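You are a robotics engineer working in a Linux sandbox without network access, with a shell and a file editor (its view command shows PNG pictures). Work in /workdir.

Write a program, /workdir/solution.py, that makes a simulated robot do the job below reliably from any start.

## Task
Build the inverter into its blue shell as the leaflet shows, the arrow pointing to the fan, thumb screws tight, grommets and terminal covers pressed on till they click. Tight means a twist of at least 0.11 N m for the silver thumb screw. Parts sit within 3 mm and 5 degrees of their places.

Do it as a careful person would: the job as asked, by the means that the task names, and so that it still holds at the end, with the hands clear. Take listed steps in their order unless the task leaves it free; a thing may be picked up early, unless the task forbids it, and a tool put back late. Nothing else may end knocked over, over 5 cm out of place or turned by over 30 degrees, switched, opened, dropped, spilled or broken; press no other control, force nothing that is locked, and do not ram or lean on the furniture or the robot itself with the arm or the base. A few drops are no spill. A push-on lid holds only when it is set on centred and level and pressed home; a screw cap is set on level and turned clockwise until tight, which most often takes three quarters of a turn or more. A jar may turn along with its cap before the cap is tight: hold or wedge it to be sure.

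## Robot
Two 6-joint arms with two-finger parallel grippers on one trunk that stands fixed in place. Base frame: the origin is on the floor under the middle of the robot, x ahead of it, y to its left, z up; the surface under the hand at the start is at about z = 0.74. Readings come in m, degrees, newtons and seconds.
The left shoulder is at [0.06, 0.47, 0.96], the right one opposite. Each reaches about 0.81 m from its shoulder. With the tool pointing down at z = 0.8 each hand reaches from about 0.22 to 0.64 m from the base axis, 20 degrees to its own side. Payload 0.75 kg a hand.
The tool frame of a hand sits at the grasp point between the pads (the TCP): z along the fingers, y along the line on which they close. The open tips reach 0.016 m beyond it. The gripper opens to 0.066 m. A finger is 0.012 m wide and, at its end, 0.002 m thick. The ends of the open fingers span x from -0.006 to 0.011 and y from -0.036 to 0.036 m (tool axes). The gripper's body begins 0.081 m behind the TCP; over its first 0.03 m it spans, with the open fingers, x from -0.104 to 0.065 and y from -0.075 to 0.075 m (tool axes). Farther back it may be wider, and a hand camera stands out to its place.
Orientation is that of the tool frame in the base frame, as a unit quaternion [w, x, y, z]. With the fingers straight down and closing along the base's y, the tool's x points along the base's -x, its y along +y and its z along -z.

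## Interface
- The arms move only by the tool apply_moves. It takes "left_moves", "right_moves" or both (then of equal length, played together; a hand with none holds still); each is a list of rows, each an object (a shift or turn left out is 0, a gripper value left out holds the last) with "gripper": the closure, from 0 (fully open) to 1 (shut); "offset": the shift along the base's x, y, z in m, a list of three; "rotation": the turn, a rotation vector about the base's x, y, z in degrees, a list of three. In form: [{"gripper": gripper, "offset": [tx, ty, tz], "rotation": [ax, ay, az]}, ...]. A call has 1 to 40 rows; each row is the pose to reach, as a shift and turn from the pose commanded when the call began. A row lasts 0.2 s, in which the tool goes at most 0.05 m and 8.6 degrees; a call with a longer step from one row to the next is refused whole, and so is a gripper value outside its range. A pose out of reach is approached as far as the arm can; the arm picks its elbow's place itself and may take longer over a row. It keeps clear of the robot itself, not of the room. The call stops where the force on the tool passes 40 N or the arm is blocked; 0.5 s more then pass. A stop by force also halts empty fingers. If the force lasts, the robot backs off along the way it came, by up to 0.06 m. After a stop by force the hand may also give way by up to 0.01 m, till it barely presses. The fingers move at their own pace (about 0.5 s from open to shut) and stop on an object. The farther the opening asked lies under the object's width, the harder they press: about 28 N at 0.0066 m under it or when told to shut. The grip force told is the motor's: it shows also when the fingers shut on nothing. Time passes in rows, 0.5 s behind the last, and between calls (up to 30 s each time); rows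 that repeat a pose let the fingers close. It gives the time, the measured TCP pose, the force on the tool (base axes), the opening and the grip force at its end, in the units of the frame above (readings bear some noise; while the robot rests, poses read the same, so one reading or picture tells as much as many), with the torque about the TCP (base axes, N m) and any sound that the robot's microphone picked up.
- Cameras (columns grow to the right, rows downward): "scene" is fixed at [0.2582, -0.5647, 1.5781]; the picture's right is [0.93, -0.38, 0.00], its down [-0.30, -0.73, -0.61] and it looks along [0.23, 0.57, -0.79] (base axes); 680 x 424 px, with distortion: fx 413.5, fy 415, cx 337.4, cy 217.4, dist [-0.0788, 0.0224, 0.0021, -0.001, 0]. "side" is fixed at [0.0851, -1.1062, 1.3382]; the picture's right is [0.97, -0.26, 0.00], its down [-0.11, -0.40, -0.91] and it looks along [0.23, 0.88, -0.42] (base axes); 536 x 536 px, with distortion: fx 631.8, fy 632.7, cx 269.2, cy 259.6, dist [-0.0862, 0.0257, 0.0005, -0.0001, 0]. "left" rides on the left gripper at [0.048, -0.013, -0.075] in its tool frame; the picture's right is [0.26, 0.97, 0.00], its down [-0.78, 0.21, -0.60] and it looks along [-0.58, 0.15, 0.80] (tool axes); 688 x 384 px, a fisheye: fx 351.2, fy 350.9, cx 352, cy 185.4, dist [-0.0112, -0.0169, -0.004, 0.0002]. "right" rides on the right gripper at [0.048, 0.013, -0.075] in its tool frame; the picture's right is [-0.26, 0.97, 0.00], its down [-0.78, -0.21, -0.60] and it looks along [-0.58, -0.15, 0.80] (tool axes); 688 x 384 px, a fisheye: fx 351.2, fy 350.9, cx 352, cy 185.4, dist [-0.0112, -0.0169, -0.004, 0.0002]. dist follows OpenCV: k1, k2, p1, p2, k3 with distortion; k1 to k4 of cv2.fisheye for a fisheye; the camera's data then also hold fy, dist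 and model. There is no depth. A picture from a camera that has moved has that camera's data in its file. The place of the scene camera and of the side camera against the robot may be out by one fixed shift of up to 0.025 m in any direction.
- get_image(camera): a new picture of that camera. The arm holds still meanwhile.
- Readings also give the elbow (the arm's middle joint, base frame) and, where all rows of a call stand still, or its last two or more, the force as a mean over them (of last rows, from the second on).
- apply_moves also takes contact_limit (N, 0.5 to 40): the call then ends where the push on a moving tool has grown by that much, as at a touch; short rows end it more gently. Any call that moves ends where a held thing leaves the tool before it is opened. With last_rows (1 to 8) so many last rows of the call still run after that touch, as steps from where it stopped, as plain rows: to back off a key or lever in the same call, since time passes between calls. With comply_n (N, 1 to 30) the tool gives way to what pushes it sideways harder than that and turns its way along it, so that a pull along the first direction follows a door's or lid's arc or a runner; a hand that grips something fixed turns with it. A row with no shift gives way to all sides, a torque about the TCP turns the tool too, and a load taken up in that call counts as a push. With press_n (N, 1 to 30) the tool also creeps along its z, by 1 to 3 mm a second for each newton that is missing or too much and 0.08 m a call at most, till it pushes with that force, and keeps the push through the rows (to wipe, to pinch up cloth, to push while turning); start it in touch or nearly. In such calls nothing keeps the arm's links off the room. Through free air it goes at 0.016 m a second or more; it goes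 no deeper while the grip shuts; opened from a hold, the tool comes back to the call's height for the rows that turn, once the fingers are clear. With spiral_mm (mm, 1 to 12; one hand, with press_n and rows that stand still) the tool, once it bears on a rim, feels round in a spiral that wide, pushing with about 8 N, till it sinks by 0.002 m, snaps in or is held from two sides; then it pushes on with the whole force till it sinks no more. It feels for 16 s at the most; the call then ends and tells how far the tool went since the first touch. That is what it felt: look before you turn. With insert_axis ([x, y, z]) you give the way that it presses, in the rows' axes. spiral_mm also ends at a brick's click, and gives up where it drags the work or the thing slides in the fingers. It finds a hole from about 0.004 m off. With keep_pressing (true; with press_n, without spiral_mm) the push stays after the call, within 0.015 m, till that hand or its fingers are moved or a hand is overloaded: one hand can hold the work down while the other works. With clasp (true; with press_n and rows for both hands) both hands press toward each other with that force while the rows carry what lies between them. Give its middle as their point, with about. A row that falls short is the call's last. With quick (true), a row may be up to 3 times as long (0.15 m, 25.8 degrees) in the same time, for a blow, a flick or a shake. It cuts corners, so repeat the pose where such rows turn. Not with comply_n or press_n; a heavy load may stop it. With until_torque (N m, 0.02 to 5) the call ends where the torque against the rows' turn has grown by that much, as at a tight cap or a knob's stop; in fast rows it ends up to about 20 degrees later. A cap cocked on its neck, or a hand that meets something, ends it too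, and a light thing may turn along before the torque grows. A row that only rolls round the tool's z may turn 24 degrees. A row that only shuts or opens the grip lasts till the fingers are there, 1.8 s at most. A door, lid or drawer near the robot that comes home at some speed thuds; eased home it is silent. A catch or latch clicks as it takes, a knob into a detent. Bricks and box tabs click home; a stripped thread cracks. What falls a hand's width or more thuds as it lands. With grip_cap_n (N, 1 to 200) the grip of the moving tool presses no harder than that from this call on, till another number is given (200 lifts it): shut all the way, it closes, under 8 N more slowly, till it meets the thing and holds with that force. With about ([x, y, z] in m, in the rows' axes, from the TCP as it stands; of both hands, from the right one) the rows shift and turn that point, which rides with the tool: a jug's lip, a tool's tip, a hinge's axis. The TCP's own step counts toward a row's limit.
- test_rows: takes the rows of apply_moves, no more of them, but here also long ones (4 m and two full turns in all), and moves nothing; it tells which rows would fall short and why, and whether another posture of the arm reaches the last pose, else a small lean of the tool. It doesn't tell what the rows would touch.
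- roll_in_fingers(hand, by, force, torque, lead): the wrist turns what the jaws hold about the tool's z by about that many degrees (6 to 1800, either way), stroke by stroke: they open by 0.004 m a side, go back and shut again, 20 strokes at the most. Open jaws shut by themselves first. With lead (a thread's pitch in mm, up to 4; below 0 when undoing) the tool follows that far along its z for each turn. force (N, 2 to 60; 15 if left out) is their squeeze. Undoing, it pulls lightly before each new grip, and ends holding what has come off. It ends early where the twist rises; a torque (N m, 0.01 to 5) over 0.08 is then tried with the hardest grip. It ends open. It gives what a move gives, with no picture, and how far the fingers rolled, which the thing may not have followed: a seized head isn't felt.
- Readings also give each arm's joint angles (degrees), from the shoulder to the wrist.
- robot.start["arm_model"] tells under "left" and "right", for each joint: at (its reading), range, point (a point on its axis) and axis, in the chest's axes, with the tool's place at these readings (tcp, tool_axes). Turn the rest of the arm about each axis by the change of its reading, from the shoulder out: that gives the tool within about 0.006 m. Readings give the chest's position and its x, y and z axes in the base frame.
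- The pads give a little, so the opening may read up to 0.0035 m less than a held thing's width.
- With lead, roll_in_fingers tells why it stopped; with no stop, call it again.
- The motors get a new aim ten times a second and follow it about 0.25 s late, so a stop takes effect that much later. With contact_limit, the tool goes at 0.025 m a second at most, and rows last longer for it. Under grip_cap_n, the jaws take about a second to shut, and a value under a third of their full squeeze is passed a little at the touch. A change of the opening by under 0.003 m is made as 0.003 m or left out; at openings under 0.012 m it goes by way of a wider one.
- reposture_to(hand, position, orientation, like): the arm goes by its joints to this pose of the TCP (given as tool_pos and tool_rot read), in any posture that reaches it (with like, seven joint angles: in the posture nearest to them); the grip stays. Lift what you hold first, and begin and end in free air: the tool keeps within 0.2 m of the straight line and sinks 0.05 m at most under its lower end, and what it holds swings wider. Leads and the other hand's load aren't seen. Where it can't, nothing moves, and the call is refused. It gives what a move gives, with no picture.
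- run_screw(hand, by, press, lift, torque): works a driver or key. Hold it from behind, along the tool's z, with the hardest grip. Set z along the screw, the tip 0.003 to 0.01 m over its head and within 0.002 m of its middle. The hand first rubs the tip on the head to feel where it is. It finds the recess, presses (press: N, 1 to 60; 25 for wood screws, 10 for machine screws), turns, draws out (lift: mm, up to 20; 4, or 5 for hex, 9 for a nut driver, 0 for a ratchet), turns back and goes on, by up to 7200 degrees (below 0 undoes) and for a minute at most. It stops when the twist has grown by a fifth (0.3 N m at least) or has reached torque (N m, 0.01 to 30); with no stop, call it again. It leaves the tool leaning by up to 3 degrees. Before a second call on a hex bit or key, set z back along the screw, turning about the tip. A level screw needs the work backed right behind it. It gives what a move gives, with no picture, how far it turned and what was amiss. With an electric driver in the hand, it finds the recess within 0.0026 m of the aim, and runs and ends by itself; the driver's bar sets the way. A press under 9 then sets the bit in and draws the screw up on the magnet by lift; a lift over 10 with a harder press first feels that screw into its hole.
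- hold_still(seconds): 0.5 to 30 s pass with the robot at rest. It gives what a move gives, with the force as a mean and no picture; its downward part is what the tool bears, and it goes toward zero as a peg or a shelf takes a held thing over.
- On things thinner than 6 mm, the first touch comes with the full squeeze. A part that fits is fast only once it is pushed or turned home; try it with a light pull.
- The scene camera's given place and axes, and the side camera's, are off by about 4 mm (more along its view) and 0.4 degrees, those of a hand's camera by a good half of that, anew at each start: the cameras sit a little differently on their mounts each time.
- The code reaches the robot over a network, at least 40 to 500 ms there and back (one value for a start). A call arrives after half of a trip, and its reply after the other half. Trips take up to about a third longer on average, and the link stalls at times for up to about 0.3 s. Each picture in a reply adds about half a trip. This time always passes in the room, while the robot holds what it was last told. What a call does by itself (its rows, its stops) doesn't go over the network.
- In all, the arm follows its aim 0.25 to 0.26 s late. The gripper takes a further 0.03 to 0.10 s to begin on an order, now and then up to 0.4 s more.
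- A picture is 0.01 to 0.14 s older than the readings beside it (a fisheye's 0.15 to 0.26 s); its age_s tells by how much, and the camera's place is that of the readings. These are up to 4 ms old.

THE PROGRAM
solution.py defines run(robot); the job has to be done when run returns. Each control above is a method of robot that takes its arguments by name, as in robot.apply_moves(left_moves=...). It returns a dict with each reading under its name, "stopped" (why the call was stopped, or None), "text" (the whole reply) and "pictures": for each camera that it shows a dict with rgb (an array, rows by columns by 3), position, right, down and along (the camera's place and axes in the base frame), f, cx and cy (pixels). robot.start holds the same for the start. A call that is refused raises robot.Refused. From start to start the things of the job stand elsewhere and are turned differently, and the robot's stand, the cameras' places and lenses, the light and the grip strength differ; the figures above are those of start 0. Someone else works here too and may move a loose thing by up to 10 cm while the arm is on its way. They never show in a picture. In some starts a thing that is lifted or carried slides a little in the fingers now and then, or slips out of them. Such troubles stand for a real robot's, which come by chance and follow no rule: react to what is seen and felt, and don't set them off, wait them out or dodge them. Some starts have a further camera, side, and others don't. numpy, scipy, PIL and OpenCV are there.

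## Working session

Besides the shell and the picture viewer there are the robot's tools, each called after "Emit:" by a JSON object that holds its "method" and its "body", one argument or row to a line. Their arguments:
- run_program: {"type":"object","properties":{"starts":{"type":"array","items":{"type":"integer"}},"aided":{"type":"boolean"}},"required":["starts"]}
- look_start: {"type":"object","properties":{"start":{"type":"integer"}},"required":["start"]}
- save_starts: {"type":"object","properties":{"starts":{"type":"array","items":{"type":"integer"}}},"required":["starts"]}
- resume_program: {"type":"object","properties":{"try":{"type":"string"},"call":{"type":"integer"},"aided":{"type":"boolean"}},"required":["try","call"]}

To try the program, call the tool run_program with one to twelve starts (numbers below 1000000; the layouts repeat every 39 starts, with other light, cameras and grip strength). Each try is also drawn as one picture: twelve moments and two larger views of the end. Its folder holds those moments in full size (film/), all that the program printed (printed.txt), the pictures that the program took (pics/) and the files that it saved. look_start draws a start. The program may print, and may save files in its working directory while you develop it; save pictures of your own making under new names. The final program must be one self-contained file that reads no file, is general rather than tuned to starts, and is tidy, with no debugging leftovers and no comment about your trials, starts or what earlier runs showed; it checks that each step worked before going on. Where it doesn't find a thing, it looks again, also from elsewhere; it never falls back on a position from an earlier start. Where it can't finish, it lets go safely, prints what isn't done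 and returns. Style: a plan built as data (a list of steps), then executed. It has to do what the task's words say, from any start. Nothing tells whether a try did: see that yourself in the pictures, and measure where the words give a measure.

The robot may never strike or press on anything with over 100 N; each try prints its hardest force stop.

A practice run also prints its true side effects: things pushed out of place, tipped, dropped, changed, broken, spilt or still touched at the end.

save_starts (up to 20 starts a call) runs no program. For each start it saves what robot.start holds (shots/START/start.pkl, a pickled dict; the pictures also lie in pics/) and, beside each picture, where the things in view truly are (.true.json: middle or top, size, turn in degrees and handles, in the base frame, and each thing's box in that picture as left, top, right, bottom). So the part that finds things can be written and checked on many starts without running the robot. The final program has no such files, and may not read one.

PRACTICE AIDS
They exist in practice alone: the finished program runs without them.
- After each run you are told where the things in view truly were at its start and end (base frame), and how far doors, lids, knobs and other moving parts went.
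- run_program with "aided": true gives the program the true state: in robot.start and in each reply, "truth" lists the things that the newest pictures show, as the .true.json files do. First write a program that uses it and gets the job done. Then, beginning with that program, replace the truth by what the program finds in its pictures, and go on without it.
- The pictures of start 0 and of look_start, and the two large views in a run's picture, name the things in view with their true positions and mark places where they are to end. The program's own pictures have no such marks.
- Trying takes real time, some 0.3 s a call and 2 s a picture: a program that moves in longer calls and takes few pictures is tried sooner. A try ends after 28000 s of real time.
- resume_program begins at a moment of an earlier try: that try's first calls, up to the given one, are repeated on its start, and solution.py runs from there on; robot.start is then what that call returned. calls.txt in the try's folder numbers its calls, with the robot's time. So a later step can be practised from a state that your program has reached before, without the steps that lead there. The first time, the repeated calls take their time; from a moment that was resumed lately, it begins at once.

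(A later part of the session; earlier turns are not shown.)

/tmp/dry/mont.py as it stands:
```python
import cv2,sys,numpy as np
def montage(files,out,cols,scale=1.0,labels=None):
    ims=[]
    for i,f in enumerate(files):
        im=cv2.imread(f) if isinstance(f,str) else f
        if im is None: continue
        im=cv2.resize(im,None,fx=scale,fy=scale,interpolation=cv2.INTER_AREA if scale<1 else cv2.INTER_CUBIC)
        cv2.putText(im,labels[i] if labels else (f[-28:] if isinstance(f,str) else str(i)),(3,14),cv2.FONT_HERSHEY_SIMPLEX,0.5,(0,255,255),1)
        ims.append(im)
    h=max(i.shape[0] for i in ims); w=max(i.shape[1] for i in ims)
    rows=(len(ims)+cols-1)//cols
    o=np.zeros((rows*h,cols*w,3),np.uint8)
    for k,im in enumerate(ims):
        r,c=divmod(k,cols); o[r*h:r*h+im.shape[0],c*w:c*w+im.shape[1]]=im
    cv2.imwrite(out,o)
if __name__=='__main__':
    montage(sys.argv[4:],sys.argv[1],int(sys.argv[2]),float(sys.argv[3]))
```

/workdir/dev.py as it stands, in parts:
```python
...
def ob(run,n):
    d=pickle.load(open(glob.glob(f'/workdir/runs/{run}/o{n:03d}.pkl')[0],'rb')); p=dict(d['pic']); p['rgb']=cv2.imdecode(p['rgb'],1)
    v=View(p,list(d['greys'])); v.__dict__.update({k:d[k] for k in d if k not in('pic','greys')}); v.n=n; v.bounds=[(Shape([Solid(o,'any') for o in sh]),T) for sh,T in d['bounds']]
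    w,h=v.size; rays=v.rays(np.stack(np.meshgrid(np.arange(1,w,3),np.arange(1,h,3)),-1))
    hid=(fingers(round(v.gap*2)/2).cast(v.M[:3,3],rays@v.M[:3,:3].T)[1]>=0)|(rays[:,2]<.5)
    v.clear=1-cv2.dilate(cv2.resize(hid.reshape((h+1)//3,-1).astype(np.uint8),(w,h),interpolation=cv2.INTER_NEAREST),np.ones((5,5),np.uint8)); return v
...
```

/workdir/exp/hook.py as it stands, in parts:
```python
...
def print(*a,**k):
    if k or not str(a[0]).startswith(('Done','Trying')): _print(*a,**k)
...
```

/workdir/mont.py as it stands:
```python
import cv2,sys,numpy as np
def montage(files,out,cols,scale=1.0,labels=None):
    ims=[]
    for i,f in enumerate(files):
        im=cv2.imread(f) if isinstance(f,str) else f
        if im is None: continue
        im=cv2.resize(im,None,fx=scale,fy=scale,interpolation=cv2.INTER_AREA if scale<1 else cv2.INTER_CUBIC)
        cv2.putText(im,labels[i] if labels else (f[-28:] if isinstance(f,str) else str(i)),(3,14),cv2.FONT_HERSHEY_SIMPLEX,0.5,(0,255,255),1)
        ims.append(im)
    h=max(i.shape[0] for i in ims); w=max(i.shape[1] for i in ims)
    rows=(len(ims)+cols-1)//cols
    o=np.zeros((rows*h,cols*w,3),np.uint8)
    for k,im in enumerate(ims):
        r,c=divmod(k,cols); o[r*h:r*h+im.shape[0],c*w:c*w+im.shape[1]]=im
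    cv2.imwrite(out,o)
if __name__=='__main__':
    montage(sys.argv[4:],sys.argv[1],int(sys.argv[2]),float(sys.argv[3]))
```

```bash
cd /workdir && sed -n 60,125p src/c_view.py; cat src/m_stance.py
```

```text
        """The colours of the brighter pixels that are grey under a colour cast."""
        some = self.some / cast
        bright = some.mean(axis=1)
        grey = (np.ptp(some, axis=1) < tolerance * bright) & (bright > max(70, 0.5 * np.percentile(bright, 85)))
        return np.vstack([self.some[grey], np.tile(160 * cast, (40, 1))])

    @cached_property
    def colour(self):
        """The picture, smoothed and scaled so that the grey bench is about (1, 1, 1)."""
        cast = np.median(np.vstack(self.greys), axis=0) * np.sqrt(3)
        return cv2.GaussianBlur(self.rgb.astype(np.float32), (0, 0), 0.7) / np.float32(cast * np.median(self.grey(cast, 0.08) / cast))

    @cached_property
    def light(self):
        return np.log(self.colour.mean(axis=2) + 0.05)

    @cached_property
    def grain(self):
        """By how much the colour of a plain surface changes over two pixels."""
        return np.percentile(np.linalg.norm(self.colour[::5, 2:] - self.colour[::5, :-2], axis=2), 45)

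    def shows(self, paint):
        """How well each pixel suits a paint. Bare metal differs from the bench only in its fine glints."""
        if paint not in self.paints:
            like = likeness(paint, self.colour)
            if paint == "silver":
                fine = cv2.GaussianBlur(self.light, (0, 0), 0.6)
                glints = cv2.GaussianBlur(np.abs(fine - cv2.GaussianBlur(fine, (0, 0), 1.6)), (0, 0), 1.2)
                apart = cv2.erode(np.uint8(cv2.GaussianBlur(like * (self.light > -1.05), (0, 0), 1.5) > 0.6) * self.clear, np.ones((7, 7)))
                like = cv2.morphologyEx(np.clip(glints / np.median(glints) / 1.3 - 1.35, 0, 1) * apart, cv2.MORPH_CLOSE, np.ones((5, 5)))
            self.paints[paint] = np.uint8(255 * like)
        return self.paints[paint]


# Each paint: its hue (degrees) and how far that may be off, its range of saturation, its range of brightness.
PAINTS = {
    "blue": (221, 12, (0.42, 1.0), (0.12, 9.0)),
    "yellow": (52, 13, (0.35, 1.0), (0.55, 9.0)),
    "brass": (42, 12, (0.2, 1.0), (0.15, 9.0)),
    "wood": (30, 8, (0.32, 1.0), (0.15, 9.0)),
    "red": (356, 12, (0.50, 1.0), (0.30, 9.0)),
    "pink": (342, 14, (0.17, 0.62), (0.65, 9.0)),
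    "green": (140, 32, (0.28, 1.0), (0.10, 9.0)),
    "pale": (66, 26, (0.08, 0.30), (0.75, 9.0)),
    "silver": (0, 180, (0.0, 0.30), (0.15, 9.0)),
    "white": (0, 180, (0.0, 0.20), (1.05, 9.0)),
    "copper": (26, 8, (0.40, 1.0), (0.3, 9.0)),
    "black": (0, 180, (0.0, 0.42), (0.0, 0.52)),
    "bench": (0, 180, (0.0, 0.11), (0.5, 1.45)),
    "paper": (0, 180, (0.0, 0.22), (1.3, 9.0)),
    "any": (0, 180, (0.0, 1.0), (0.0, 9.0)),
}


def likeness(paint, colour):
    """How well colours (last axis) suit a paint, from 0 to 1."""
    hue, spread, saturation, brightness = PAINTS[paint]
    h, s, v = np.moveaxis(cv2.cvtColor(np.ascontiguousarray(colour, np.float32), cv2.COLOR_RGB2HSV), -1, 0)

    def ramp(x):
        return np.clip(0.5 + x, 0, 1)

    return (ramp((1.5 * spread - np.abs(wrap(h - hue))) / spread)
            * ramp((s - saturation[0]) / (0.5 * saturation[0]) if saturation[0] else 1) * ramp((saturation[1] - s) / 0.15 if saturation[1] < 1 else 1)
            * ramp((v - brightness[0]) / (0.5 * brightness[0]) if brightness[0] else 1) * ramp((brightness[1] - v) / 0.3))


# ---------------------------------------------------------------- choosing where the case stands

Move = namedtuple("Move", "cost sweep leg")  # sweep: the poses that the case passes through on this leg
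UPPER_SEAT = shift(z=0.03)
FIN_GRASPS = [g._replace(T=UPPER_SEAT @ g.T) for x in (0, -45, 45)
              for g in pinches((x, 0, 42), (Y, -Y), 41.6, 8, (0, 22, -22, 42, -42), 14, abs(x) / 150)]
WALL_GRASPS = [g for x, y in ((-27, -44.5), (-50, -44.5), (36, 44.5), (55, 44.5))
               for g in pinches((x, y, 29.6), (Y, -Y), 3, 15, (0, 22, -22, 42, -42), cost=abs(x) / 150)]
NEVER = 50.0  # the cost of what cannot be done


def levelled(T):
    return flat(T[0, 3], T[1, 3], heading(T[:3, 0]))


def free_seats(cell, step):
    return [seat for seat in step.seats if not any(t.seat is seat for t in cell.things)]


def loose(cell, kind):
    return [t for t in cell.all(kind) if t.seat is None]


def built_before(kind):
    """The shapes and poses that make up the case when the turn of a kind of part comes."""
    steps = itertools.takewhile(lambda step: step.kind is not kind, PLAN)
    return [(LOWER.shape, np.eye(4))] + [(step.kind.shape, seat) for step in steps for seat in step.seats]


def tightness(clearance):
    return np.where(clearance < 0.008, np.inf, np.maximum(0, 1 - clearance / 0.025))


def under(points, poses, margin):
    """Whether the case in each of many poses comes within a margin of each of some points."""
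    x, y = np.moveaxis(np.abs((points[:, :2] - poses[:, None, :2, 3]) @ poses[:, :2, :2]) - margin, -1, 0)
    return (x < 0.118) & (y < 0.046) | (x < 0.095) & (y < 0.072 - margin / 3)


def in_the_way(cell, points, poses):
    """Whether the case in each of many poses would keep the hands from each of some points. Far off, they come in at a slant."""
    ways = np.array([(arm.chain.shoulder - points) * (1, 1, 0) for arm in cell.arms])
    way = ways[np.linalg.norm(ways, axis=2).argmin(axis=0), np.arange(len(points))]
    slant = np.clip(np.linalg.norm(way, axis=1, keepdims=True) - 0.55, 0, 0.08) * unit(way)
    return under(points, poses, 0.033) | under(points + slant, poses, 0.033)


def strides(A, B):
    """How much of a move it is from each of many poses on the bench to another."""
    turned = np.arccos(np.clip((A[..., :2, 0] * B[..., :2, 0]).sum(axis=-1), -1, 1))
    return np.hypot(np.linalg.norm((A - B)[..., :2, 3], axis=-1) / 0.2, turned)


class Slides:
    """The ways of dragging the case, as a graph with a node for each stance and for each grasp that is within reach there."""

    def __init__(self, poses, neighbours, cost, hindrance):
        self.count = count = len(poses)
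        usable = (cost < 3.5) & np.isfinite(hindrance)[:, None]
        stance, column = np.nonzero(usable)
        self.stance, self.column = np.r_[np.arange(count), stance], np.r_[np.full(count, -1), column]
        node = count - 1 + np.cumsum(usable).reshape(usable.shape)
        (a, b), source = neighbours, len(self.stance)
        pair, k = np.nonzero(usable[a] & usable[b])
        toll = strides(poses[a], poses[b])[pair] * (1 + 0.6 * cost[a[pair], k] + 0.3 * hindrance[a[pair]])
        edges = [(node[a[pair], k], node[b[pair], k], toll), (stance, node[usable], cost[usable] / 2),
                 (node[usable], stance, 2 + cost[usable] / 2), (np.full(count, source), np.arange(count), np.ones(count))]
        start, end, weight = map(np.concatenate, zip(*edges))
        self.graph = coo_matrix((weight + 1e-6, (start, end)), (source + 1,) * 2).tocsr()

    def costs(self, prices):
        """The least cost from each stance, given a price for ending at each."""
        self.graph.data[-self.count:] = prices + 1e-6
        far, self.next = dijkstra(self.graph, indices=len(self.stance), return_predecessors=True, limit=prices.min() + 30)
        return far[:self.count]

    def first_leg(self):
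        """The arm and grasp, and the stances, of the first leg from the last stance under the latest prices."""
        nodes = [self.next[self.count - 1]]
        while nodes[-1] >= self.count:
            nodes.append(self.next[nodes[-1]])
        return self.column[nodes[0]], self.stance[nodes[:-1]]


class Stances:
    """The poses in which the case has room on the bench, and what the steps of the job cost in each."""

    def __init__(self, cell):
        self.cell, self.tables = cell, {}
        grid = np.arange(0.3, 0.66, 0.01), np.arange(-0.36, 0.37, 0.02), np.arange(0, 360, 15)
        poses = level_poses(*grid)
        clearance = Floor([(t.shape, t.pose) for t in cell.things if not t.kind.grasps and not t.lost] + cell.bounds).clearance(LOWER.shape, poses)
        free = np.isfinite(tightness(clearance))
        self.grid, self.tight = poses[free], tightness(clearance[free])
        index = np.where(free, np.cumsum(free) - 1, -1).reshape([len(g) for g in grid])
        index = np.pad(index, ((1, 1), (1, 1), (0, 0)), constant_values=-1)
        ways = [way for way in itertools.product((-1, 0, 1), repeat=3) if 0 < np.abs(way).sum() < 3]
        pairs = np.hstack([(index.ravel(), np.roll(index, way, (0, 1, 2)).ravel()) for way in ways])
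        self.neighbours = pairs[:, (pairs >= 0).all(axis=0)]
        self.handles = {closed: [g._replace(cost=g.cost + c) for g in grasps
                                 if (c := crowding(g, np.eye(4), built_before(RED_COVER if closed else UPPER))) < 2]
                        for closed, grasps in ((False, WALL_GRASPS), (True, FIN_GRASPS))}

    def table(self, key, costs):
        """Costs at all stances and, in a last row, where the case stands now."""
        if key not in self.tables:
            self.tables[key] = costs(self.grid)
        return np.vstack([self.tables[key], costs(self.poses[-1:])])

    def grasping(self, grasps):
        return self.table(id(grasps), lambda poses: reach_costs(self.cell, grasps, poses).reshape(len(poses), -1))

    def filling(self, step, seat):
        """What filling a seat costs at each stance, for each arm and grasp."""
        def costs(poses):
            cost = np.full((len(poses), 2, len(step.kind.grasps)), np.inf)
            for at, k, snug in step.fitting[id(seat)]:
                cost[..., k] = np.minimum(cost[..., k], snug + reach_costs(self.cell, [step.kind.grasps[k]], poses @ at)[..., 0])
            if step.finish:
                cost += np.min([reach_costs(self.cell, [step.finish], poses @ at) for at in spins(seat, 3)], axis=(0, 2))[..., None]
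            return cost

        steadying = self.grasping(FIN_GRASPS).reshape(len(self.poses), 2, -1).min(axis=2)[:, ::-1, None] / 2 if step.steadied else 0
        return self.table(id(seat), costs) + steadying

    def move(self, steps, stuck):
        """The move of the case that best serves the steps to come, or None if it had better stay.

        The steps are gone through backwards, to find what the rest of the job costs from each stance, later moves included.
        """
        cell, case, here = self.cell, self.cell.one(LOWER), len(self.grid)
        self.poses = np.vstack([self.grid, levelled(case.pose)[None]])
        near = np.flatnonzero(strides(self.grid, self.poses[here]) < 0.25)
        neighbours = np.hstack([self.neighbours, (near, np.full(len(near), here))])
        later, hindrance, handles = 0, np.r_[self.tight, 0], self.handles[True]
        for step in steps[::-1]:
            parts, seats = loose(cell, step.kind), free_seats(cell, step)
            barred = np.zeros(len(self.poses))
            for part in parts:
                if part in stuck:
                    hindrance[:-1] += np.where(under(part.middle[None], self.grid, 0.015)[:, 0], np.inf, 0)
                    barred += NEVER * in_the_way(cell, part.middle[None], self.poses)[:, 0]
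                elif part.kind.small:
                    hindrance[:-1] += 1.5 * in_the_way(cell, part.middle[None], self.grid)[:, 0]
                elif part.parent is None:
                    hindrance[:-1] += tightness(Floor([(part.shape, part.pose)]).clearance(LOWER.shape, self.grid))
            handles = {UPPER: self.handles[False], BOARD: LOWER.grasps}.get(step.kind, handles)
            grip = self.grasping(handles)
            slides = None if handles is LOWER.grasps else Slides(self.poses, neighbours, grip, hindrance)
            held = Relay(cell, parts, resting_sites(cell, parts)).holds(vetted=step is steps[0])
            costs = [np.minimum((self.filling(step, seat) + held).min(axis=(1, 2)), NEVER) for seat in seats]
            onward = {(): later}
            for left in (c for n in range(len(seats)) for c in itertools.combinations(range(len(seats)), n + 1)):
                value = np.min([costs[k] + onward[tuple(j for j in left if j != k)] for k in left], axis=0) + barred * (len(left) == 1)
                prices = value + hindrance
                moving = slides.costs(prices) if slides else 2 + grip.min(axis=1) + (prices + grip.min(axis=1)).min()
                if step.kind is SCREW and len(left) == len(step.seats):
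                    moving = moving + 15  # the upper shell is not fast yet
                later = onward[left] = np.minimum(value, moving)
        if moving[here] > value[here] - 0.3:
            return None
        if slides is None:
            move = self.lift(prices[:-1])
            return move if move and move.cost < value[here] else None
        column, path = slides.first_leg()
        arm, k = divmod(column, len(handles))
        site = Site(self.poses[path[-1]], 0, cell.bench, None, LOWER.rests[0])
        return Move(moving[here], self.poses[path], Leg(case, cell.arms[arm], handles[k], self.poses[here], site, site.T))

    def lift(self, prices):
        """The best way to carry the case to a stance."""
        cell, case = self.cell, self.cell.one(LOWER)
        best = np.argsort(prices + self.grasping(LOWER.grasps)[:-1].min(axis=1))[:400]
        sites = resting_sites(cell, [case])
        goals = [Site(T, np.inf, cell.bench, FLAT_ENTRY, LOWER.rests[0]) for T in self.grid[best]]
        cost, legs = Relay(cell, [case], sites + goals).way(np.r_[np.full(len(sites), np.inf), prices[best] + 1.2])
        return Move(cost, np.array([leg.place for leg in legs]), legs[0]) if legs else None
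```

```bash
cd /workdir && cat dry.py dr.sh sc.sh; sed -n 1,60p dev.py; ls runs | tail -30
```

```text
from lay import *
import copy
rng=np.random.default_rng(0)
def make(s):
    class R: start=start_of(s)
    cell=Cell(R); L,(dx,dy)=layout(s)
    for k,T in L:
        t=cell.add(k); rest=k.rests[0]
        if k is SCREW: T=T@turn(Z,90) if abs(T[2,0])>.5 else T
        if k is GROMMET and s==17 and T[2,3]<.752: T=flat(T[0,3],T[1,3],30)@k.rests[1].T; rest=k.rests[1]
        t.lie(T,rest,1,1)
    cell.bounds=[(Shape([box(*sd,(-1,0),'any') for sd in (((0,(.235+dx)*1e3),(-900,900)),((0,1000),(-900,(dy-.49)*1e3)),((0,1000),((dy+.53)*1e3,900)))],20.),shift(z=TABLE)),(leaflet(),flat(.70+dx,dy,0))]
    while min(Floor(cell.bounds[1:]).clearance(t.shape,t.pose[None])[0] for t in cell.things)<.02: cell.bounds[1]=(cell.bounds[1][0],shift(x=.01)@cell.bounds[1][1])
    f=Floor(cell.scenery()+cell.bounds); r=np.random.default_rng(s)
    P=np.array([flat(.42+dx+.08*a,-.1+dy+.08*b)@RED_COVER.rests[0].T for a,b in r.normal(size=(200,2))]); T=P[np.flatnonzero(f.clearance(RED_COVER.shape,P)>.015)[0]]
    cell.add(RED_COVER).lie(T,RED_COVER.rests[0],1,1)
    return cell
LOG=[]; PICS=[]
def snap(cell,txt): PICS.append(draw([(t.shape,t.pose) for t in cell.things]+cell.bounds[1:],txt,280))
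def eff(leg,T): return float(reach_costs(CELL,[leg.grasp],T[None])[0,CELL.arms.index(leg.arm),0])
def shift_part(cell,leg):
    LOG.append(f"[{leg.thing.name.split()[-1][:3]}{leg.arm.side[0].upper()}{'' if leg.grasp.width else '*'}>{'strip' if leg.site.host is not cell.bench else '%.2f,%.2f'%tuple(leg.place[:2,3])}{'/%.0f'%heading(leg.place[:3,0]) if leg.thing.kind is LOWER else ''} {eff(leg,leg.pick):.1f},{eff(leg,leg.place):.1f}]")
    leg.thing.lie(leg.place,leg.site.rest,1,1)
    if leg.thing.kind is LOWER: snap(cell,'lift')
def slide(cell,move):
    leg=move.leg
    LOG.append(f"<drag{leg.arm.side[0].upper()} {leg.place[0,3]:.2f},{leg.place[1,3]:.2f}/{heading(leg.place[:3,0]):.0f} {eff(leg,leg.pick):.1f},{eff(leg,leg.place):.1f}>"); leg.thing.lie(leg.place,leg.site.rest,1,1); snap(cell,'drag')
def pick(cell,leg): pass
import dev; dev.shift_part,dev.slide,dev.pick=shift_part,slide,pick
def dry(s):
    global CELL
    t0=time.time(); CELL=cell=make(s); LOG.clear(); PICS.clear(); snap(cell,str(s)); st=Stances(cell); steps=list(PLAN); worst=0
    try:
        while steps:
            step=steps[0]
            stand_case(cell,st,steps); leg=fetch(cell,step); T=leg.site.host.pose@leg.place
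            a,b=eff(leg,leg.pick),eff(leg,T); worst=max(worst,a,b)
            LOG.append(f"{step.kind.name[:3] if not step.kind is SCREW else 'scr'}{leg.arm.side[0].upper()}{slant(leg.grasp) or ''}"+(f":{a:.1f},{b:.1f}" if max(a,b)>1 else ''))
            th=leg.thing; th.put(leg.site.host,leg.place,doubt(1,1)); th.rest=None
            th.seat=leg.site.seat
            if not free_seats(cell,step): steps.pop(0)
    except Trouble as e:
        LOG.append('TROUBLE '+str(e)); snap(cell,str(e)); cv2.imwrite(f'v/fail{s}.png',PICS[-1])
        parts=loose(cell,step.kind); case=cell.one(LOWER); r=Relay(cell,parts,[Site(case.pose@q,np.inf,case,step.entry,None) for q in free_seats(cell,step)],step.slants)
        c0=np.minimum.reduceat(r.cost.min(axis=2),r.first); [r.vet(a,b) for a,b in np.argwhere(np.isfinite(r.cost).any(axis=1))]; c1=np.minimum.reduceat(r.cost.min(axis=2),r.first)
        LOG.append('\n   '+' | '.join(f'{x.T[0,3]:.3f},{x.T[1,3]:.3f} ax{heading(x.T[:3,2]):.0f} {a.round(1)}{b.round(1)}' for x,a,b in zip(r.sites,c0,c1))+f' held {Relay(cell,parts,resting_sites(cell,parts)).holds(True).min(axis=1)}')
    import resource; print(s,resource.getrusage(0).ru_maxrss//1024,f'N={len(st.poses)} {time.time()-t0:.0f}s worst={worst:.1f}',' '.join(LOG),flush=True)
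    snap(cell,'end'); P=PICS[:11]+PICS[11:][-1:]; P+=[P[0]*0]*(-len(P)%4); cv2.imwrite(f'v/dry{s}.png',np.vstack([np.hstack(P[i:i+4]) for i in range(0,len(P),4)]))
if __name__=='__main__':
    for s in sys.argv[1:]: dry(int(s))
#!/bin/bash
# dr.sh starts...
cd /workdir; echo "$@" | tr ' ' '\n' | xargs -P2 -n3 python dry.py > v/a.txt 2>&1
sed -E 's/ [0-9]\.[0-9],[0-9]\.[0-9]([]>])/\1/g; s/\[scr.>strip\] scr/S/g; s/>0\.[0-9]+,-?0\.[0-9]+//g; s/N=[0-9]+ //; s/there is no way to bring//' v/a.txt | cut -c1-330
#!/bin/bash
# sc.sh RUN_startS from to : terse log
awk -v p="$2" -v q="$3" '$0~p{f=1} f&&q!=""&&$0~q{print;exit} f' runs/$1/log.txt | grep -v "^ o\|^ s \|CHECKP\|plan$\|  match\|  fit\|  search\|inspect\|  -> \| seek " | sed -E 's/ +/ /g; s/\[ /[/g; s/\. / /g; s/\.\]/]/g; s/ c=[0-9]+ cpu=[0-9]+//; s/== t=/@/; s/ q \[.*//; s/ < (carry_out|run|<module>).*//; s/: the force on the tool.*one//; s/; the commanded pose is now the measured one//; s/\.0 t/ t/g; s/ gap [0-9.]+//; s/ w [0-9.]+$//; s/the thumb screw//; s/-0 /0 /g; s/TRUEOFF/TO/' | cut -c1-${W:-170} | grep -v "${X:-^$}" | head -${4:-200}
import os; os.environ["OMP_NUM_THREADS"]=os.environ["OPENBLAS_NUM_THREADS"]="1"
import pickle,glob,json,os,sys,time
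for _f in sorted(glob.glob('/workdir/src/*.py')): exec(compile(open(_f).read(),_f,'exec'))
from mont import montage
np.set_printoptions(linewidth=200,precision=2,suppress=True)
def load(run,name='log'): return pickle.load(open(glob.glob(f'/workdir/runs/{run}*/{name}.pkl')[0],'rb'))
def overlay(view,items,scale=2,crop=None,gamma=0.75):
    im=(255*(view.rgb[:,:,::-1]/255.)**gamma).astype(np.uint8)
    im=cv2.resize(im,None,fx=scale,fy=scale,interpolation=cv2.INTER_CUBIC)
    cols=[(0,0,255),(0,255,0),(255,0,255),(0,255,255),(255,255,0)]
    for k,(shape,T) in enumerate(items):
        Tc=inv(view.T)@T
        idx=shape.outline(inv(Tc)[:3,3]); P=apply(Tc,shape.samples[idx,:3]); uv=view.pixels(P[P[:,2]>.01])
        for u,v in (uv+.5)*scale-.5:
            if -5<u<1e4 and -5<v<1e4: cv2.circle(im,(int(round(u)),int(round(v))),0 if scale<2.5 else 1,cols[k%5],-1)
    if crop is not None:
        x0,y0,x1,y1=[int(c*scale) for c in crop]; im=im[y0:y1,x0:x1]
    return np.ascontiguousarray(im)
def crop_at(v,p,half=50,scale=3,items=()):
    u,w=np.clip(v.project(np.array(p)).astype(int),half,v.size-half)
    return overlay(v,items,scale,(u-half,w-half,u+half,w+half))
def rect(v,F,o,ax,ay,x,y,res=5,gamma=.6,step=10):
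    xs=np.arange(x[0],x[1],1/res); ys=np.arange(y[1],y[0],-1/res); P=np.array(o)+xs[None,:,None]*np.array(ax)+ys[:,None,None]*np.array(ay)
    uv=v.project(apply(F,P*MM)).astype(np.float32); im=cv2.remap(v.rgb[:,:,::-1].copy(),uv[...,0],uv[...,1],cv2.INTER_CUBIC); im=(255*(im/255.)**gamma).astype(np.uint8)
    for a in range(-400,400,step):
        for b in range(-400,400,step):
            if x[0]<a<x[1] and y[0]<b<y[1]: cv2.circle(im,(int((a-x[0])*res),int((y[1]-b)*res)),1,(0,255,255),-1)
        if x[0]<a<x[1]: cv2.putText(im,str(a),(int((a-x[0])*res)-10,im.shape[0]-4),0,.35,(0,255,0),1)
        if y[0]<a<y[1]: cv2.putText(im,str(a),(1,int((y[1]-a)*res)+4),0,.35,(0,255,0),1)
    return im
def tune(make,params,obs,fixed=(),rounds=(4,3,2,2),prior=1.0,verbose=True):
    """obs: list of dict(view,T,spread[,guess,extra]); joint fit of the dims and each pose (Schur)"""
    P=dict(params); names=[k for k in P if k not in fixed]; P0=dict(P)
    for o in obs: o.setdefault('guess',o['T'].copy())
    for reach in rounds:
        H=np.eye(len(names))/prior**2/25; b=np.array([P0[k]-P[k] for k in names])/prior**2/25; cov=[]
        sh=make(**P); S=sh.samples; D=[]
        for k in names:
            s2=make(**{**P,k:P[k]+0.01}); d=np.zeros((len(S),3))
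            for si,(a,c) in enumerate(zip(sh.solids,s2.solids)):
                dc=(c.corners-a.corners)/0.01
                if not np.abs(dc).max()>1e-9 or not a.drawn: continue
                rows=np.flatnonzero(S[:,13]==si); j=0
                for e in a.edges:
                    cnt=max(1,round(norm(e[1]-e[0])/sh.spacing)); t=((np.arange(cnt)+.5)/cnt)[:,None]
                    i0=np.abs(a.corners-e[0]).sum(1).argmin(); i1=np.abs(a.corners-e[1]).sum(1).argmin()
                    d[rows[j:j+cnt]]=dc[i0]*(1-t)+dc[i1]*t; j+=cnt
            D.append(d)
        D=np.array(D)
        for o in obs:
            v=o['view']
            f=fit_shape(v,sh,o['guess'],o['spread'],(reach,),start=o['T'],hidden_by=o.get('hid',())); o['T']=f.T; o['cover']=f.cover; cov.append(f.cover)
            sa=inv(v.T)@f.T; e=find_edges(v,sh,sa,reach,[(a,inv(v.T)@b_) for a,b_ in o.get('hid',())])
            if len(e.index)<6: continue
            miss,J=edge_misfit(v,sa,e); sc=max(.6,reach/3); w=e.weights/(1+(miss/sc)**2)**2
            Jd=np.einsum('knj,nj->nk',D[:,e.index],J[:,:3])
            pr=np.linalg.inv(o['spread']); A=pr+J.T@(w[:,None]*J); B=J.T@(w[:,None]*Jd); g=J.T@(w*miss)-pr@twist(inv(o['guess'])@f.T)
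            H+=Jd.T@(w[:,None]*Jd)-B.T@np.linalg.solve(A,B); b+=Jd.T@(w*miss)-B.T@np.linalg.solve(A,g)
        st=np.linalg.solve(H,b)
        for k,s in zip(names,st): P[k]+=s
027_start30
027_start37
027_start4
027_start7
028_start3
028_start9
029_start3
029_start9
030_start27
030_start3
030_start9
031_start3
032_start2
032_start27
032_start3
032_start6
032_start9
033_start9
035_start0
035_start1
035_start12
035_start2
035_start21
035_start3
035_start6
035_start8
035_start9
036_start2
037_start2
038_start2
```

```bash
cd /workdir && sed -n 60,140p dev.py; cat see.py | head -40; W=140 ./sc.sh 035_start8 "surveyed" "" 14; grep -n "search grommet" runs/035_start8/log.txt | head -8
```

```text
        for k,s in zip(names,st): P[k]+=s
    sd=np.sqrt(np.diag(np.linalg.inv(H)))
    if verbose: print('cover',np.round(np.percentile(cov,[0,10,50,90]),2),', '.join(f'{k}={P[k]:.2f}'+(f'(±{s:.1f})' if s>.15 else '') for k,s in zip(names,sd)))
    return P
def read_pic(path):
    p=json.load(open(path[:-3]+'json')); p['rgb']=cv2.imread(path)[:,:,::-1].copy(); return p
def start_of(s): return pickle.load(open(f'/workdir/shots/{s}/start.pkl','rb'))
def obs(run,n):
    d=pickle.load(open(glob.glob(f'/workdir/runs/{run}/o{n:03d}.pkl')[0],'rb')); p=dict(d['pic']); p['rgb']=cv2.imdecode(p['rgb'],1)
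    v=View(p); v.T=d['T']; v.things=d['things']; v.gap=d['gap']; v.M=d['M']; v.side=d['side']; v.load=d['load']; v.note=d.get('note'); v.tool=d.get('tool'); v.n=n
    w,h=v.size; rays=v.rays(np.stack(np.meshgrid(np.arange(1,w,3),np.arange(1,h,3)),-1))
    hid=(fingers(round(v.gap*2)/2).cast(v.M[:3,3],rays@v.M[:3,:3].T)[1]>=0)|(rays[:,2]<.5)
    v.clear=1-cv2.dilate(cv2.resize(hid.reshape((h+1)//3,-1).astype(np.uint8),(w,h),interpolation=cv2.INTER_NEAREST),np.ones((5,5),np.uint8)); return v
def all_obs(run): return [obs(run,int(f[-7:-4])) for f in sorted(glob.glob(f'/workdir/runs/{run}*/o???.pkl'))]
def poses(v,k): return [T for n,T in v.things if n==k]
def survey_log(s,run='027'):
    d=pickle.load(open(f'/workdir/runs/{run}_start{s}/log.pkl','rb'))
    for l in d['log']: l['pic']=dict(l['pic'],rgb=cv2.imdecode(l['pic']['rgb'],1))
    for k,p in d['start']['pictures'].items(): p['rgb']=cv2.imdecode(p['rgb'],1)
    return d
def replay(s,run='027'):
    d=survey_log(s,run)
    class R: start=d['start']
    cell=Cell(R); [a.sight_fingers(d['start']['pictures'][a.side]) for a in cell.arms]; shots=[]
    for l in d['log'][1:]:
        a=cell.arms[l['side']=='right']; a.read(l['reply']); v=a.take(l['pic']); v.arm,v.reply=a,l['reply']; shots.append(v)
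    tr={(t['name'],tuple(t['centre'])):t for l in d['log'] for t in l['truth']}
    return cell,shots,list(tr.values())

def calibrated(s):
    cell,V,tr=replay(s); c=pickle.load(open(f'/workdir/v/cal{s}.pkl','rb')); K={k.name:k for k in list(globals().values()) if isinstance(k,Kind)}
    for v,T in zip(V,c['T']): v.T=T
    return V,tr,[(n,K[n].shape,T) for n,T in c['things']],[(Shape([Solid(o,'any') for o in sh]),T) for sh,T in c['B']]
KINDS={k.name:k for k in list(globals().values()) if isinstance(k,Kind)}
def ob(run,n):
    d=pickle.load(open(glob.glob(f'/workdir/runs/{run}/o{n:03d}.pkl')[0],'rb')); p=dict(d['pic']); p['rgb']=cv2.imdecode(p['rgb'],1)
    v=View(p,list(d['greys'])); v.__dict__.update({k:d[k] for k in d if k not in('pic','greys')}); v.n=n; v.bounds=[(Shape([Solid(o,'any') for o in sh]),T) for sh,T in d['bounds']]
    w,h=v.size; rays=v.rays(np.stack(np.meshgrid(np.arange(1,w,3),np.arange(1,h,3)),-1))
    hid=(fingers(round(v.gap*2)/2).cast(v.M[:3,3],rays@v.M[:3,:3].T)[1]>=0)|(rays[:,2]<.5)
    v.clear=1-cv2.dilate(cv2.resize(hid.reshape((h+1)//3,-1).astype(np.uint8),(w,h),interpolation=cv2.INTER_NEAREST),np.ones((5,5),np.uint8)); return v
def drawn(v,scale=1.0,bare=False):
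    im=cv2.resize((255*(v.rgb[:,:,::-1]/255.)**.75).astype(np.uint8),None,fx=scale,fy=scale,interpolation=cv2.INTER_CUBIC)
    for k in [] if bare else v.fits+v.missed:
        n,T=v.things[k]; shape=KINDS[n].shape; col=(0,0,255) if k in v.missed else (0,255,255) if k==v.load else (0,255,0)
        Tc=inv(v.T)@T; P=apply(Tc,shape.samples[shape.outline(inv(Tc)[:3,3]),:3]); uv=((v.pixels(P[P[:,2]>.01])+.5)*scale).astype(int)
        uv=uv[(uv>=0).all(1)&(uv<im.shape[1::-1]).all(1)]; im[uv[:,1],uv[:,0]]=col
    return im
"""see.py RUN n n n ... [z=scale] [c=x0,y0,x1,y1] [b] -> v/see.png"""
from dev import *
a=sys.argv[2:]; opt=dict(x.split('=') for x in a if '=' in x); z=float(opt.get('z',1)); ims=[]; run=sys.argv[1]
for x in a:
    if ':' in x: run,x=x.split(':')
    if not x.isdigit(): continue
    v=ob(run,int(x)); im=drawn(v,z,'b' in a)
    if 'c' in opt: x0,y0,x1,y1=[int(float(c)*z) for c in opt['c'].split(',')]; im=np.ascontiguousarray(im[y0:y1,x0:x1])
    cv2.putText(im,f'{v.n} {v.note[:24]}',(4,14),0,.45,(255,255,255),1); ims.append(im)
k=max(1,min(len(ims),1500//ims[0].shape[1])); ims+=[ims[0]*0]*(-len(ims)%k); cv2.imwrite('v/see.png',np.vstack([np.hstack(ims[i:i+k]) for i in range(0,len(ims),k)]))
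@165 surveyed low[460 22 770] y-90 t0 up[327 -259 761] y68 t0 liner[473 296 759] y90 t0 board[358 332 765] y99 t0 fan[522 -197 770] y-180 t2
 sought gro3 lost true[272 -10 749] y-24 t0
 TROUBLE ('the grommet is nowhere to be seen',) @ carry_out
 sought gro3 lost true[272 -10 749] y-24 t0
 TROUBLE ('the grommet is nowhere to be seen',) @ carry_out
 sought gro3 lost true[272 -10 749] y-24 t0
 TROUBLE ('the grommet is nowhere to be seen',) @ carry_out
 sought gro3 lost true[272 -10 749] y-24 t0
 TROUBLE ('the grommet is nowhere to be seen',) @ carry_out
 sought gro3 lost true[272 -10 749] y-24 t0
 TROUBLE ('the grommet is nowhere to be seen',) @ carry_out
 sought gro3 lost true[272 -10 749] y-24 t0
 TROUBLE ('the grommet is nowhere to be seen',) @ carry_out
FAILED grommet enough
55:  search grommet 0.69/346@0.273,-0.009 0.63/353@0.453,0.174 0.58/285@0.345,0.176 0.29/118@0.300,-0.067 0.14/55@0.316,0.152 0.12/9@0.512,0.339
116:  search grommet 0.42/84@0.256,-0.309 0.20/85@0.302,-0.077 0.23/19@0.505,0.349
155:  search grommet 0.41/78@0.256,-0.310 0.16/89@0.301,0.152
188:  search grommet 0.40/76@0.263,-0.294 0.16/87@0.301,0.152
223:  search grommet 0.16/87@0.301,0.152
250:  search grommet 0.40/79@0.265,-0.289 0.23/100@0.300,0.078 0.19/16@0.506,0.347
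287:  search grommet 0.38/73@0.260,-0.300 0.16/86@0.301,0.152
321:  search grommet 0.40/76@0.256,-0.309 0.21/84@0.302,-0.054 0.16/15@0.508,0.343
```

```bash
cd /workdir && for s in 0 1 12 2 21 3 6 8 9; do echo "--- $s"; grep "TROUBLE\|FAILED\|^STEP" runs/035_start$s/log.txt | grep -v "thumb screw does not go\|turned in the fingers\|hole for the" | sed -E 's/ < (carry_out|run|<module>).*//; s/   TROUBLE \(.//; s/.,\) @/ @/; s/: the force on the tool.*one//' | cut -c1-110 | awk '{ if ($1=="STEP") {printf "[%s %s] ", $2, $NF} else {print} }' | uniq -c | head -16; echo; done
```

```text
--- 0
      1 there is no way to bring the grommet @ fetch
      1 [grommet 625] [liner 668] [circuit 773] [thermal 812] the fingers did not shut on the fan end as they should @ close_in < pick < fetch
      1 the fingers did not shut on the fan end as they should @ close_in < pick < fetch
      1 [fan 940] [outlet 1039] [upper 1105] the thumb screw is not where it was @ sight < close_in < pick < fetch
      1 the thumb screw is not tight @ tighten
      1 the thumb screw is not to be seen in its hole @ take_head < tighten
      1 the thumb screw is not where it was @ sight < tighten
      2 the thumb screw is nowhere to be seen @ carry_out
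      1 FAILED thumb screw enough
      1 [thumb 1934] the red cover is not where it was @ sight < poke < press_home
      1 the red cover is not where it was @ sight < poke < press_home
      4 the red cover is nowhere to be seen @ carry_out
      1 FAILED red cover enough
      1 [red 2828] [black 3155] 

--- 1
      1 the grommet is not where it was @ sight < close_in < pick < shift_part < set_aside < stand_case
      5 there is no way to bring the liner @ fetch
      1 FAILED liner enough
      1 [liner 278] [circuit 529] the thermal pad is not where it was @ sight < close_in < pick < shift_part < fetch
      1 the thermal pad is not where it was @ sight < close_in < pick < shift_part < fetch
      4 there is no way to bring the thermal pad @ fetch
      1 FAILED thermal pad enough
      1 [thermal 633] [fan 723] [outlet 806] [upper 881] the thumb screw is not where it was @ sight < tighten
      1 the thumb screw is nowhere to be seen @ carry_out
      1 the fingers did not shut on the thumb screw @ take_head < tighten
      1 the thumb screw is not where it was @ sight < tighten
      1 the left hand was stopped in row 2 (left hand): the held thing left the tool; the commanded pose is now the me
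      1 the thumb screw has left the fingers @ check_load < look < approach < insert < put_back < clear_away
      1 the right hand was stopped in row 9 (right hand): the held thing left the tool; the commanded pose is now the 
      1 the right hand was stopped in row 7 (right hand): the held thing left the tool; the commanded pose is now the 
      1 the thumb screw is not to be seen in its hole @ take_head < tighten

--- 12
      1 [grommet 764] the liner has left the fingers @ check_load < pick < fetch
      2 the liner has left the fingers @ check_load < pick < fetch
      1 [liner 1001] [circuit 1072] the fingers did not shut on the thermal pad as they should @ close_in < pick < fetch
      1 the fingers did not shut on the thermal pad as they should @ close_in < pick < fetch
      1 the thermal pad is not where it was @ sight < close_in < pick < fetch
      1 a place is out of the left arm's reach @ reach < line < glide < sink < work_in < insert < shift_part < fetch
      1 the fingers did not shut on the thermal pad as they should @ close_in < pick < shift_part < fetch
      1 the thermal pad is not where it was @ sight < close_in < pick < shift_part < fetch
      1 FAILED thermal pad enough
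      1 [thermal 1337] [fan 1405] [outlet 1466] [upper 1532] the right hand was kept back by the robot's own limits @ play < wind < start_screw
      1 the right hand was kept back by the robot's own limits @ play < steer < glide < enter < work_in < insert < put
      1 the thumb screw is not to be seen in its hole @ take_head < tighten
      1 the thumb screw is not where it was @ sight < tighten
      1 the thumb screw is not to be seen in its hole @ take_head < tighten
      1 the thumb screw is not where it was @ sight < tighten
      1 the thumb screw is not to be seen in its hole @ take_head < tighten

--- 2
      1 the grommet is not where it was @ sight < close_in < pick < shift_part < set_aside < stand_case
      1 the right hand was stopped in row 22 (right hand) @ play < steer < go < travel < approach < insert < put_back 
      1 the thumb screw is not where it was @ sight < close_in < pick < shift_part < set_aside < stand_case
      1 [fan 779] [outlet 842] [upper 907] the thumb screw is not where it was @ sight < tighten
      3 the thumb screw is nowhere to be seen @ carry_out
      1 there is no place to look from @ look_at < inspect < find < seek
      2 the thumb screw is nowhere to be seen @ carry_out
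      1 FAILED thumb screw enough
      1 [thumb 1823] [red 1998] [black 2180] 

--- 21
      8 there is no place to look from @ look_at < inspect < find < survey
      6 the strip is nowhere to be seen @ carry_out
      1 FAILED fan end enough
      1 [fan 1578] the strip is nowhere to be seen @ carry_out
      5 the strip is nowhere to be seen @ carry_out
      1 FAILED outlet end enough
      1 [outlet 3059] the strip is nowhere to be seen @ carry_out
      5 the strip is nowhere to be seen @ carry_out
      1 FAILED upper shell enough
      1 [upper 4533] 

--- 3
      1 the left hand was stopped in row 7 (left hand) @ play < spy < push < press < poke < press_home
      1 [grommet 646] [liner 694] [circuit 773] the left hand was stopped in row 29 (left hand): the held thing left the tool; the commanded pose is now the m
      1 the thermal pad has left the fingers @ check_load < look < approach < insert < put_back < clear_away
      5 the thermal pad is nowhere to be seen @ carry_out
      1 FAILED thermal pad enough
      1 [thermal 1262] [fan 1415] a place is out of the right arm's reach @ reach < travel < close_in < pick < fetch
      1 the outlet end is not where it was @ sight < close_in < pick < fetch
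      1 a place is out of the right arm's reach @ reach < travel < close_in < pick < fetch
      1 the outlet end is not where it was @ sight < close_in < pick < fetch
      1 a place is out of the right arm's reach @ reach < travel < close_in < pick < fetch
      1 the right hand was stopped in row 5 (right hand): the held thing left the tool; the commanded pose is now the 
      1 FAILED outlet end enough
      1 the outlet end has left the fingers @ check_load < look < approach < insert < put_back < clear_away
      1 [outlet 2137] [upper 2294] the thumb screw is not tight @ tighten
      1 the left hand was stopped in row 6 (left hand): the held thing left the tool; the commanded pose is now the me
      1 the left hand was stopped in row 9 (left hand): the held thing left the tool; the commanded pose is now the me

--- 6
      1 [fan 391] [outlet 548] [upper 597] the thumb screw is not where it was @ sight < tighten
      3 the thumb screw is nowhere to be seen @ carry_out
      1 the left hand was stopped in row 7 (left hand): the held thing left the tool; the commanded pose is now the me
      1 the left hand was stopped in row 6 (left hand): the held thing left the tool; the commanded pose is now the me
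      2 there is no way to bring the thumb screw @ fetch
      1 FAILED thumb screw enough
      1 [thumb 1979] the right hand was stopped in row 3 (right hand) @ play < spy < push < press < push_on
      1 the red cover is not where it was @ sight < poke < press_home
      1 the right hand was stopped in row 5 (right hand) @ play < spy < push < press < push_on
      1 [red 2312] the right hand was kept back by the robot's own limits @ play < steer < go < travel < approach < push_on
      1 the right hand was kept back by the robot's own limits @ play < steer < go < travel < approach < push_on
      1 [black 2531] 

--- 8
      1 there is no place to look from @ look_at < inspect < find < seek
      1 the grommet is nowhere to be seen @ carry_out
      1 there is no place to look from @ look_at < inspect < find < seek
      1 the grommet is nowhere to be seen @ carry_out
      1 there is no place to look from @ look_at < inspect < find < seek
      2 the grommet is nowhere to be seen @ carry_out
      1 there is no place to look from @ look_at < inspect < find < seek
      1 the grommet is nowhere to be seen @ carry_out
      1 there is no place to look from @ look_at < inspect < find < seek
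      1 the grommet is nowhere to be seen @ carry_out
      1 FAILED grommet enough
      1 [grommet 742] there is no place to look from @ look_at < inspect < find < seek
      1 a place is out of the right arm's reach @ reach < line < glide < close_in < pick < shift_part < set_aside < se
      1 there is no place to look from @ look_at < inspect < find < seek
      1 a place is out of the right arm's reach @ reach < travel < approach < insert < shift_part < set_aside < set_as
      1 there is no place to look from @ look_at < inspect < find < seek

--- 9
      1 the liner has left the fingers @ check_load < pick < fetch
      5 the liner is nowhere to be seen @ carry_out
      1 FAILED liner enough
      1 [liner 851] [circuit 1012] [thermal 1158] [fan 1306] [outlet 1474] [upper 1620] the thumb screw is not where it was @ sight < tighten
      1 the thumb screw is not to be seen in its hole @ take_head < tighten
      1 the thumb screw is not where it was @ sight < tighten
      1 the thumb screw lies otherwise than it seemed @ close_in < pick < shift_part < fetch
      1 the right hand was stopped in row 10 (right hand): the held thing left the tool; the commanded pose is now the
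      1 the thumb screw is not to be seen in its hole @ take_head < tighten
      1 the fingers did not shut on the thumb screw as they should @ close_in < pick < shift_part < fetch
      1 FAILED thumb screw enough
      1 [thumb 3211] the thumb screw is not where it was @ sight < close_in < pick < shift_part < set_aside < stand_case
      1 [red 3494] [black 3674] 
```

```bash
cd /workdir && sed -n 55,66p runs/035_start8/log.txt | cut -c1-200; python - <<'E'
from dev import *
v=ob('035_start8',30)
print([o.corners.max(0)*1e3 for o in v.bounds[0][0].solids][0])
E
for s in 0 1 12 2 3 6 9; do python - <<E
from dev import *
v=ob('035_start$s',25); print($s,[round(o.corners.max(0)[0]*1e3) for o in v.bounds[0][0].solids][0], min((round(t['centre'][0]*1e3),t['name']) for n in range(1,19) for t in ob('035_start$s',n).truth))
E
done
```

```text
  search grommet 0.69/346@0.273,-0.009 0.63/353@0.453,0.174 0.58/285@0.345,0.176 0.29/118@0.300,-0.067 0.14/55@0.316,0.152 0.12/9@0.512,0.339
== t=105 c=47 cpu=23 inspect grommet [273.5  -9.4 748.6]
 o22 r low:0.99/1.9 strip:0.73/2.0 up:0.94/1.7 | 
  match grommet 0.81
  fit [0.96] []
  -> gro0[272. -10. 748.] y-0 t0 true[272. -10. 749.] y-24.0 t0
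== t=111 c=49 cpu=24 inspect grommet [453.5 174.1 748.6]
 o23 l low:0.68/0.4 board:0.74/0.9 liner:0.77/0.8 stand:1.00/0.7 pad:0.90/1.3 | 
  match grommet 0.82
  fit [0.96] []
  -> gro1[453. 175. 748.] y-0 t0 true[454. 173. 749.] y124.0 t0
== t=120 c=52 cpu=24 inspect grommet [345.2 175.8 748.6]
[240. 900.   0.]
0 236 (264, 'silver thumb screw')
1 192 (269, 'tested circuit board')
12 192 (270, 'tested circuit board')
2 240 (281, 'silver thumb screw')
3 236 (323, 'black rubber grommet')
6 236 (276, 'silver thumb screw')
9 192 (210, 'black rubber grommet')
```

```bash
cd /workdir && sed -n 66,125p runs/035_start8/log.txt | grep -v "^ o" | cut -c1-140 | head -34; python - <<'E'
from dev import *
print(sorted({(t['name'][:16],tuple(np.round(t['centre'],3))) for n in range(1,19) for t in ob('035_start8',n).truth if 'gromm' in t['name']}))
E
```

```text
== t=120 c=52 cpu=24 inspect grommet [345.2 175.8 748.6]
  match grommet 0.68
  fit [0.97] []
  -> gro2[344. 177. 748.] y-0 t0 true[345. 176. 749.] y-70.0 t0
== t=123 c=54 cpu=25 inspect grommet [299.7 -67.5 748.6]
  -> gro3 lost true[272. -10. 749.] y-24.0 t0
  search thumb screw 0.88/418@0.351,-0.073 0.83/369@0.556,-0.022 0.72/320@0.446,-0.350 0.68/304@0.261,0.170
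== t=138 c=59 cpu=27 inspect thumb screw [354.3 -78.2 747.4]
  match thumb screw 0.93
  fit [0.48] []
  -> scr0[353. -80. 747.] y-159 t90 true[352. -80. 747.] y-71.0 t90
== t=144 c=61 cpu=28 inspect thumb screw [562.  -18.3 747.4]
  match thumb screw 0.91
  fit [0.5] []
  -> scr1[561. -19. 747.] y-62 t90 true[560. -21. 747.] y27.0 t90
== t=151 c=63 cpu=28 inspect thumb screw [ 452.  -346.9  747.4]
  match thumb screw 0.82
  fit [0.54] []
  -> scr2[ 451. -347.  747.] y-60 t90 true[ 448. -350.  747.] y26.0 t90
== t=157 c=65 cpu=28 inspect thumb screw [262.4 163.6 747.4]
  match thumb screw 0.94
  fit [0.67] []
  -> scr3[256. 167. 747.] y93 t90 true[257. 167. 747.] y-178.0 t90
== t=165 c=68 cpu=29 surveyed low[460.  22. 770.] y-90 t0 up[ 327. -259.  761.] y68 t0 liner[473. 296. 759.] y90 t0 board[358. 332. 765.] y9
== t=165 c=68 cpu=30 seek gro3
  search grommet 0.42/84@0.256,-0.309 0.20/85@0.302,-0.077 0.23/19@0.505,0.349
== t=234 c=105 cpu=36 inspect grommet [ 256.1 -304.9  746.8]
  match grommet 0.59
  fit [] [0.14]
   TROUBLE ('there is no place to look from',) @ look_at < inspect < find < seek < carry_out < run
  -> gro3 lost true[272. -10. 749.] y-24.0 t0
== t=239 c=107 cpu=36 inspect grommet [302.  -77.  748.6]
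  match grommet 0.36
[('black rubber gro', (np.float64(0.243), np.float64(0.244), np.float64(0.749))), ('black rubber gro', (np.float64(0.272), np.float64(-0.01), np.float64(0.749))), ('black rubber gro', (np.float64(0.345), np.float64(0.176), np.float64(0.749))), ('black rubber gro', (np.float64(0.454), np.float64(0.173), np.float64(0.749)))]
```

```bash
cd /workdir && python see.py 035_start8 2 3 11 12 z=0.8 b
```

```text
(no output)
```

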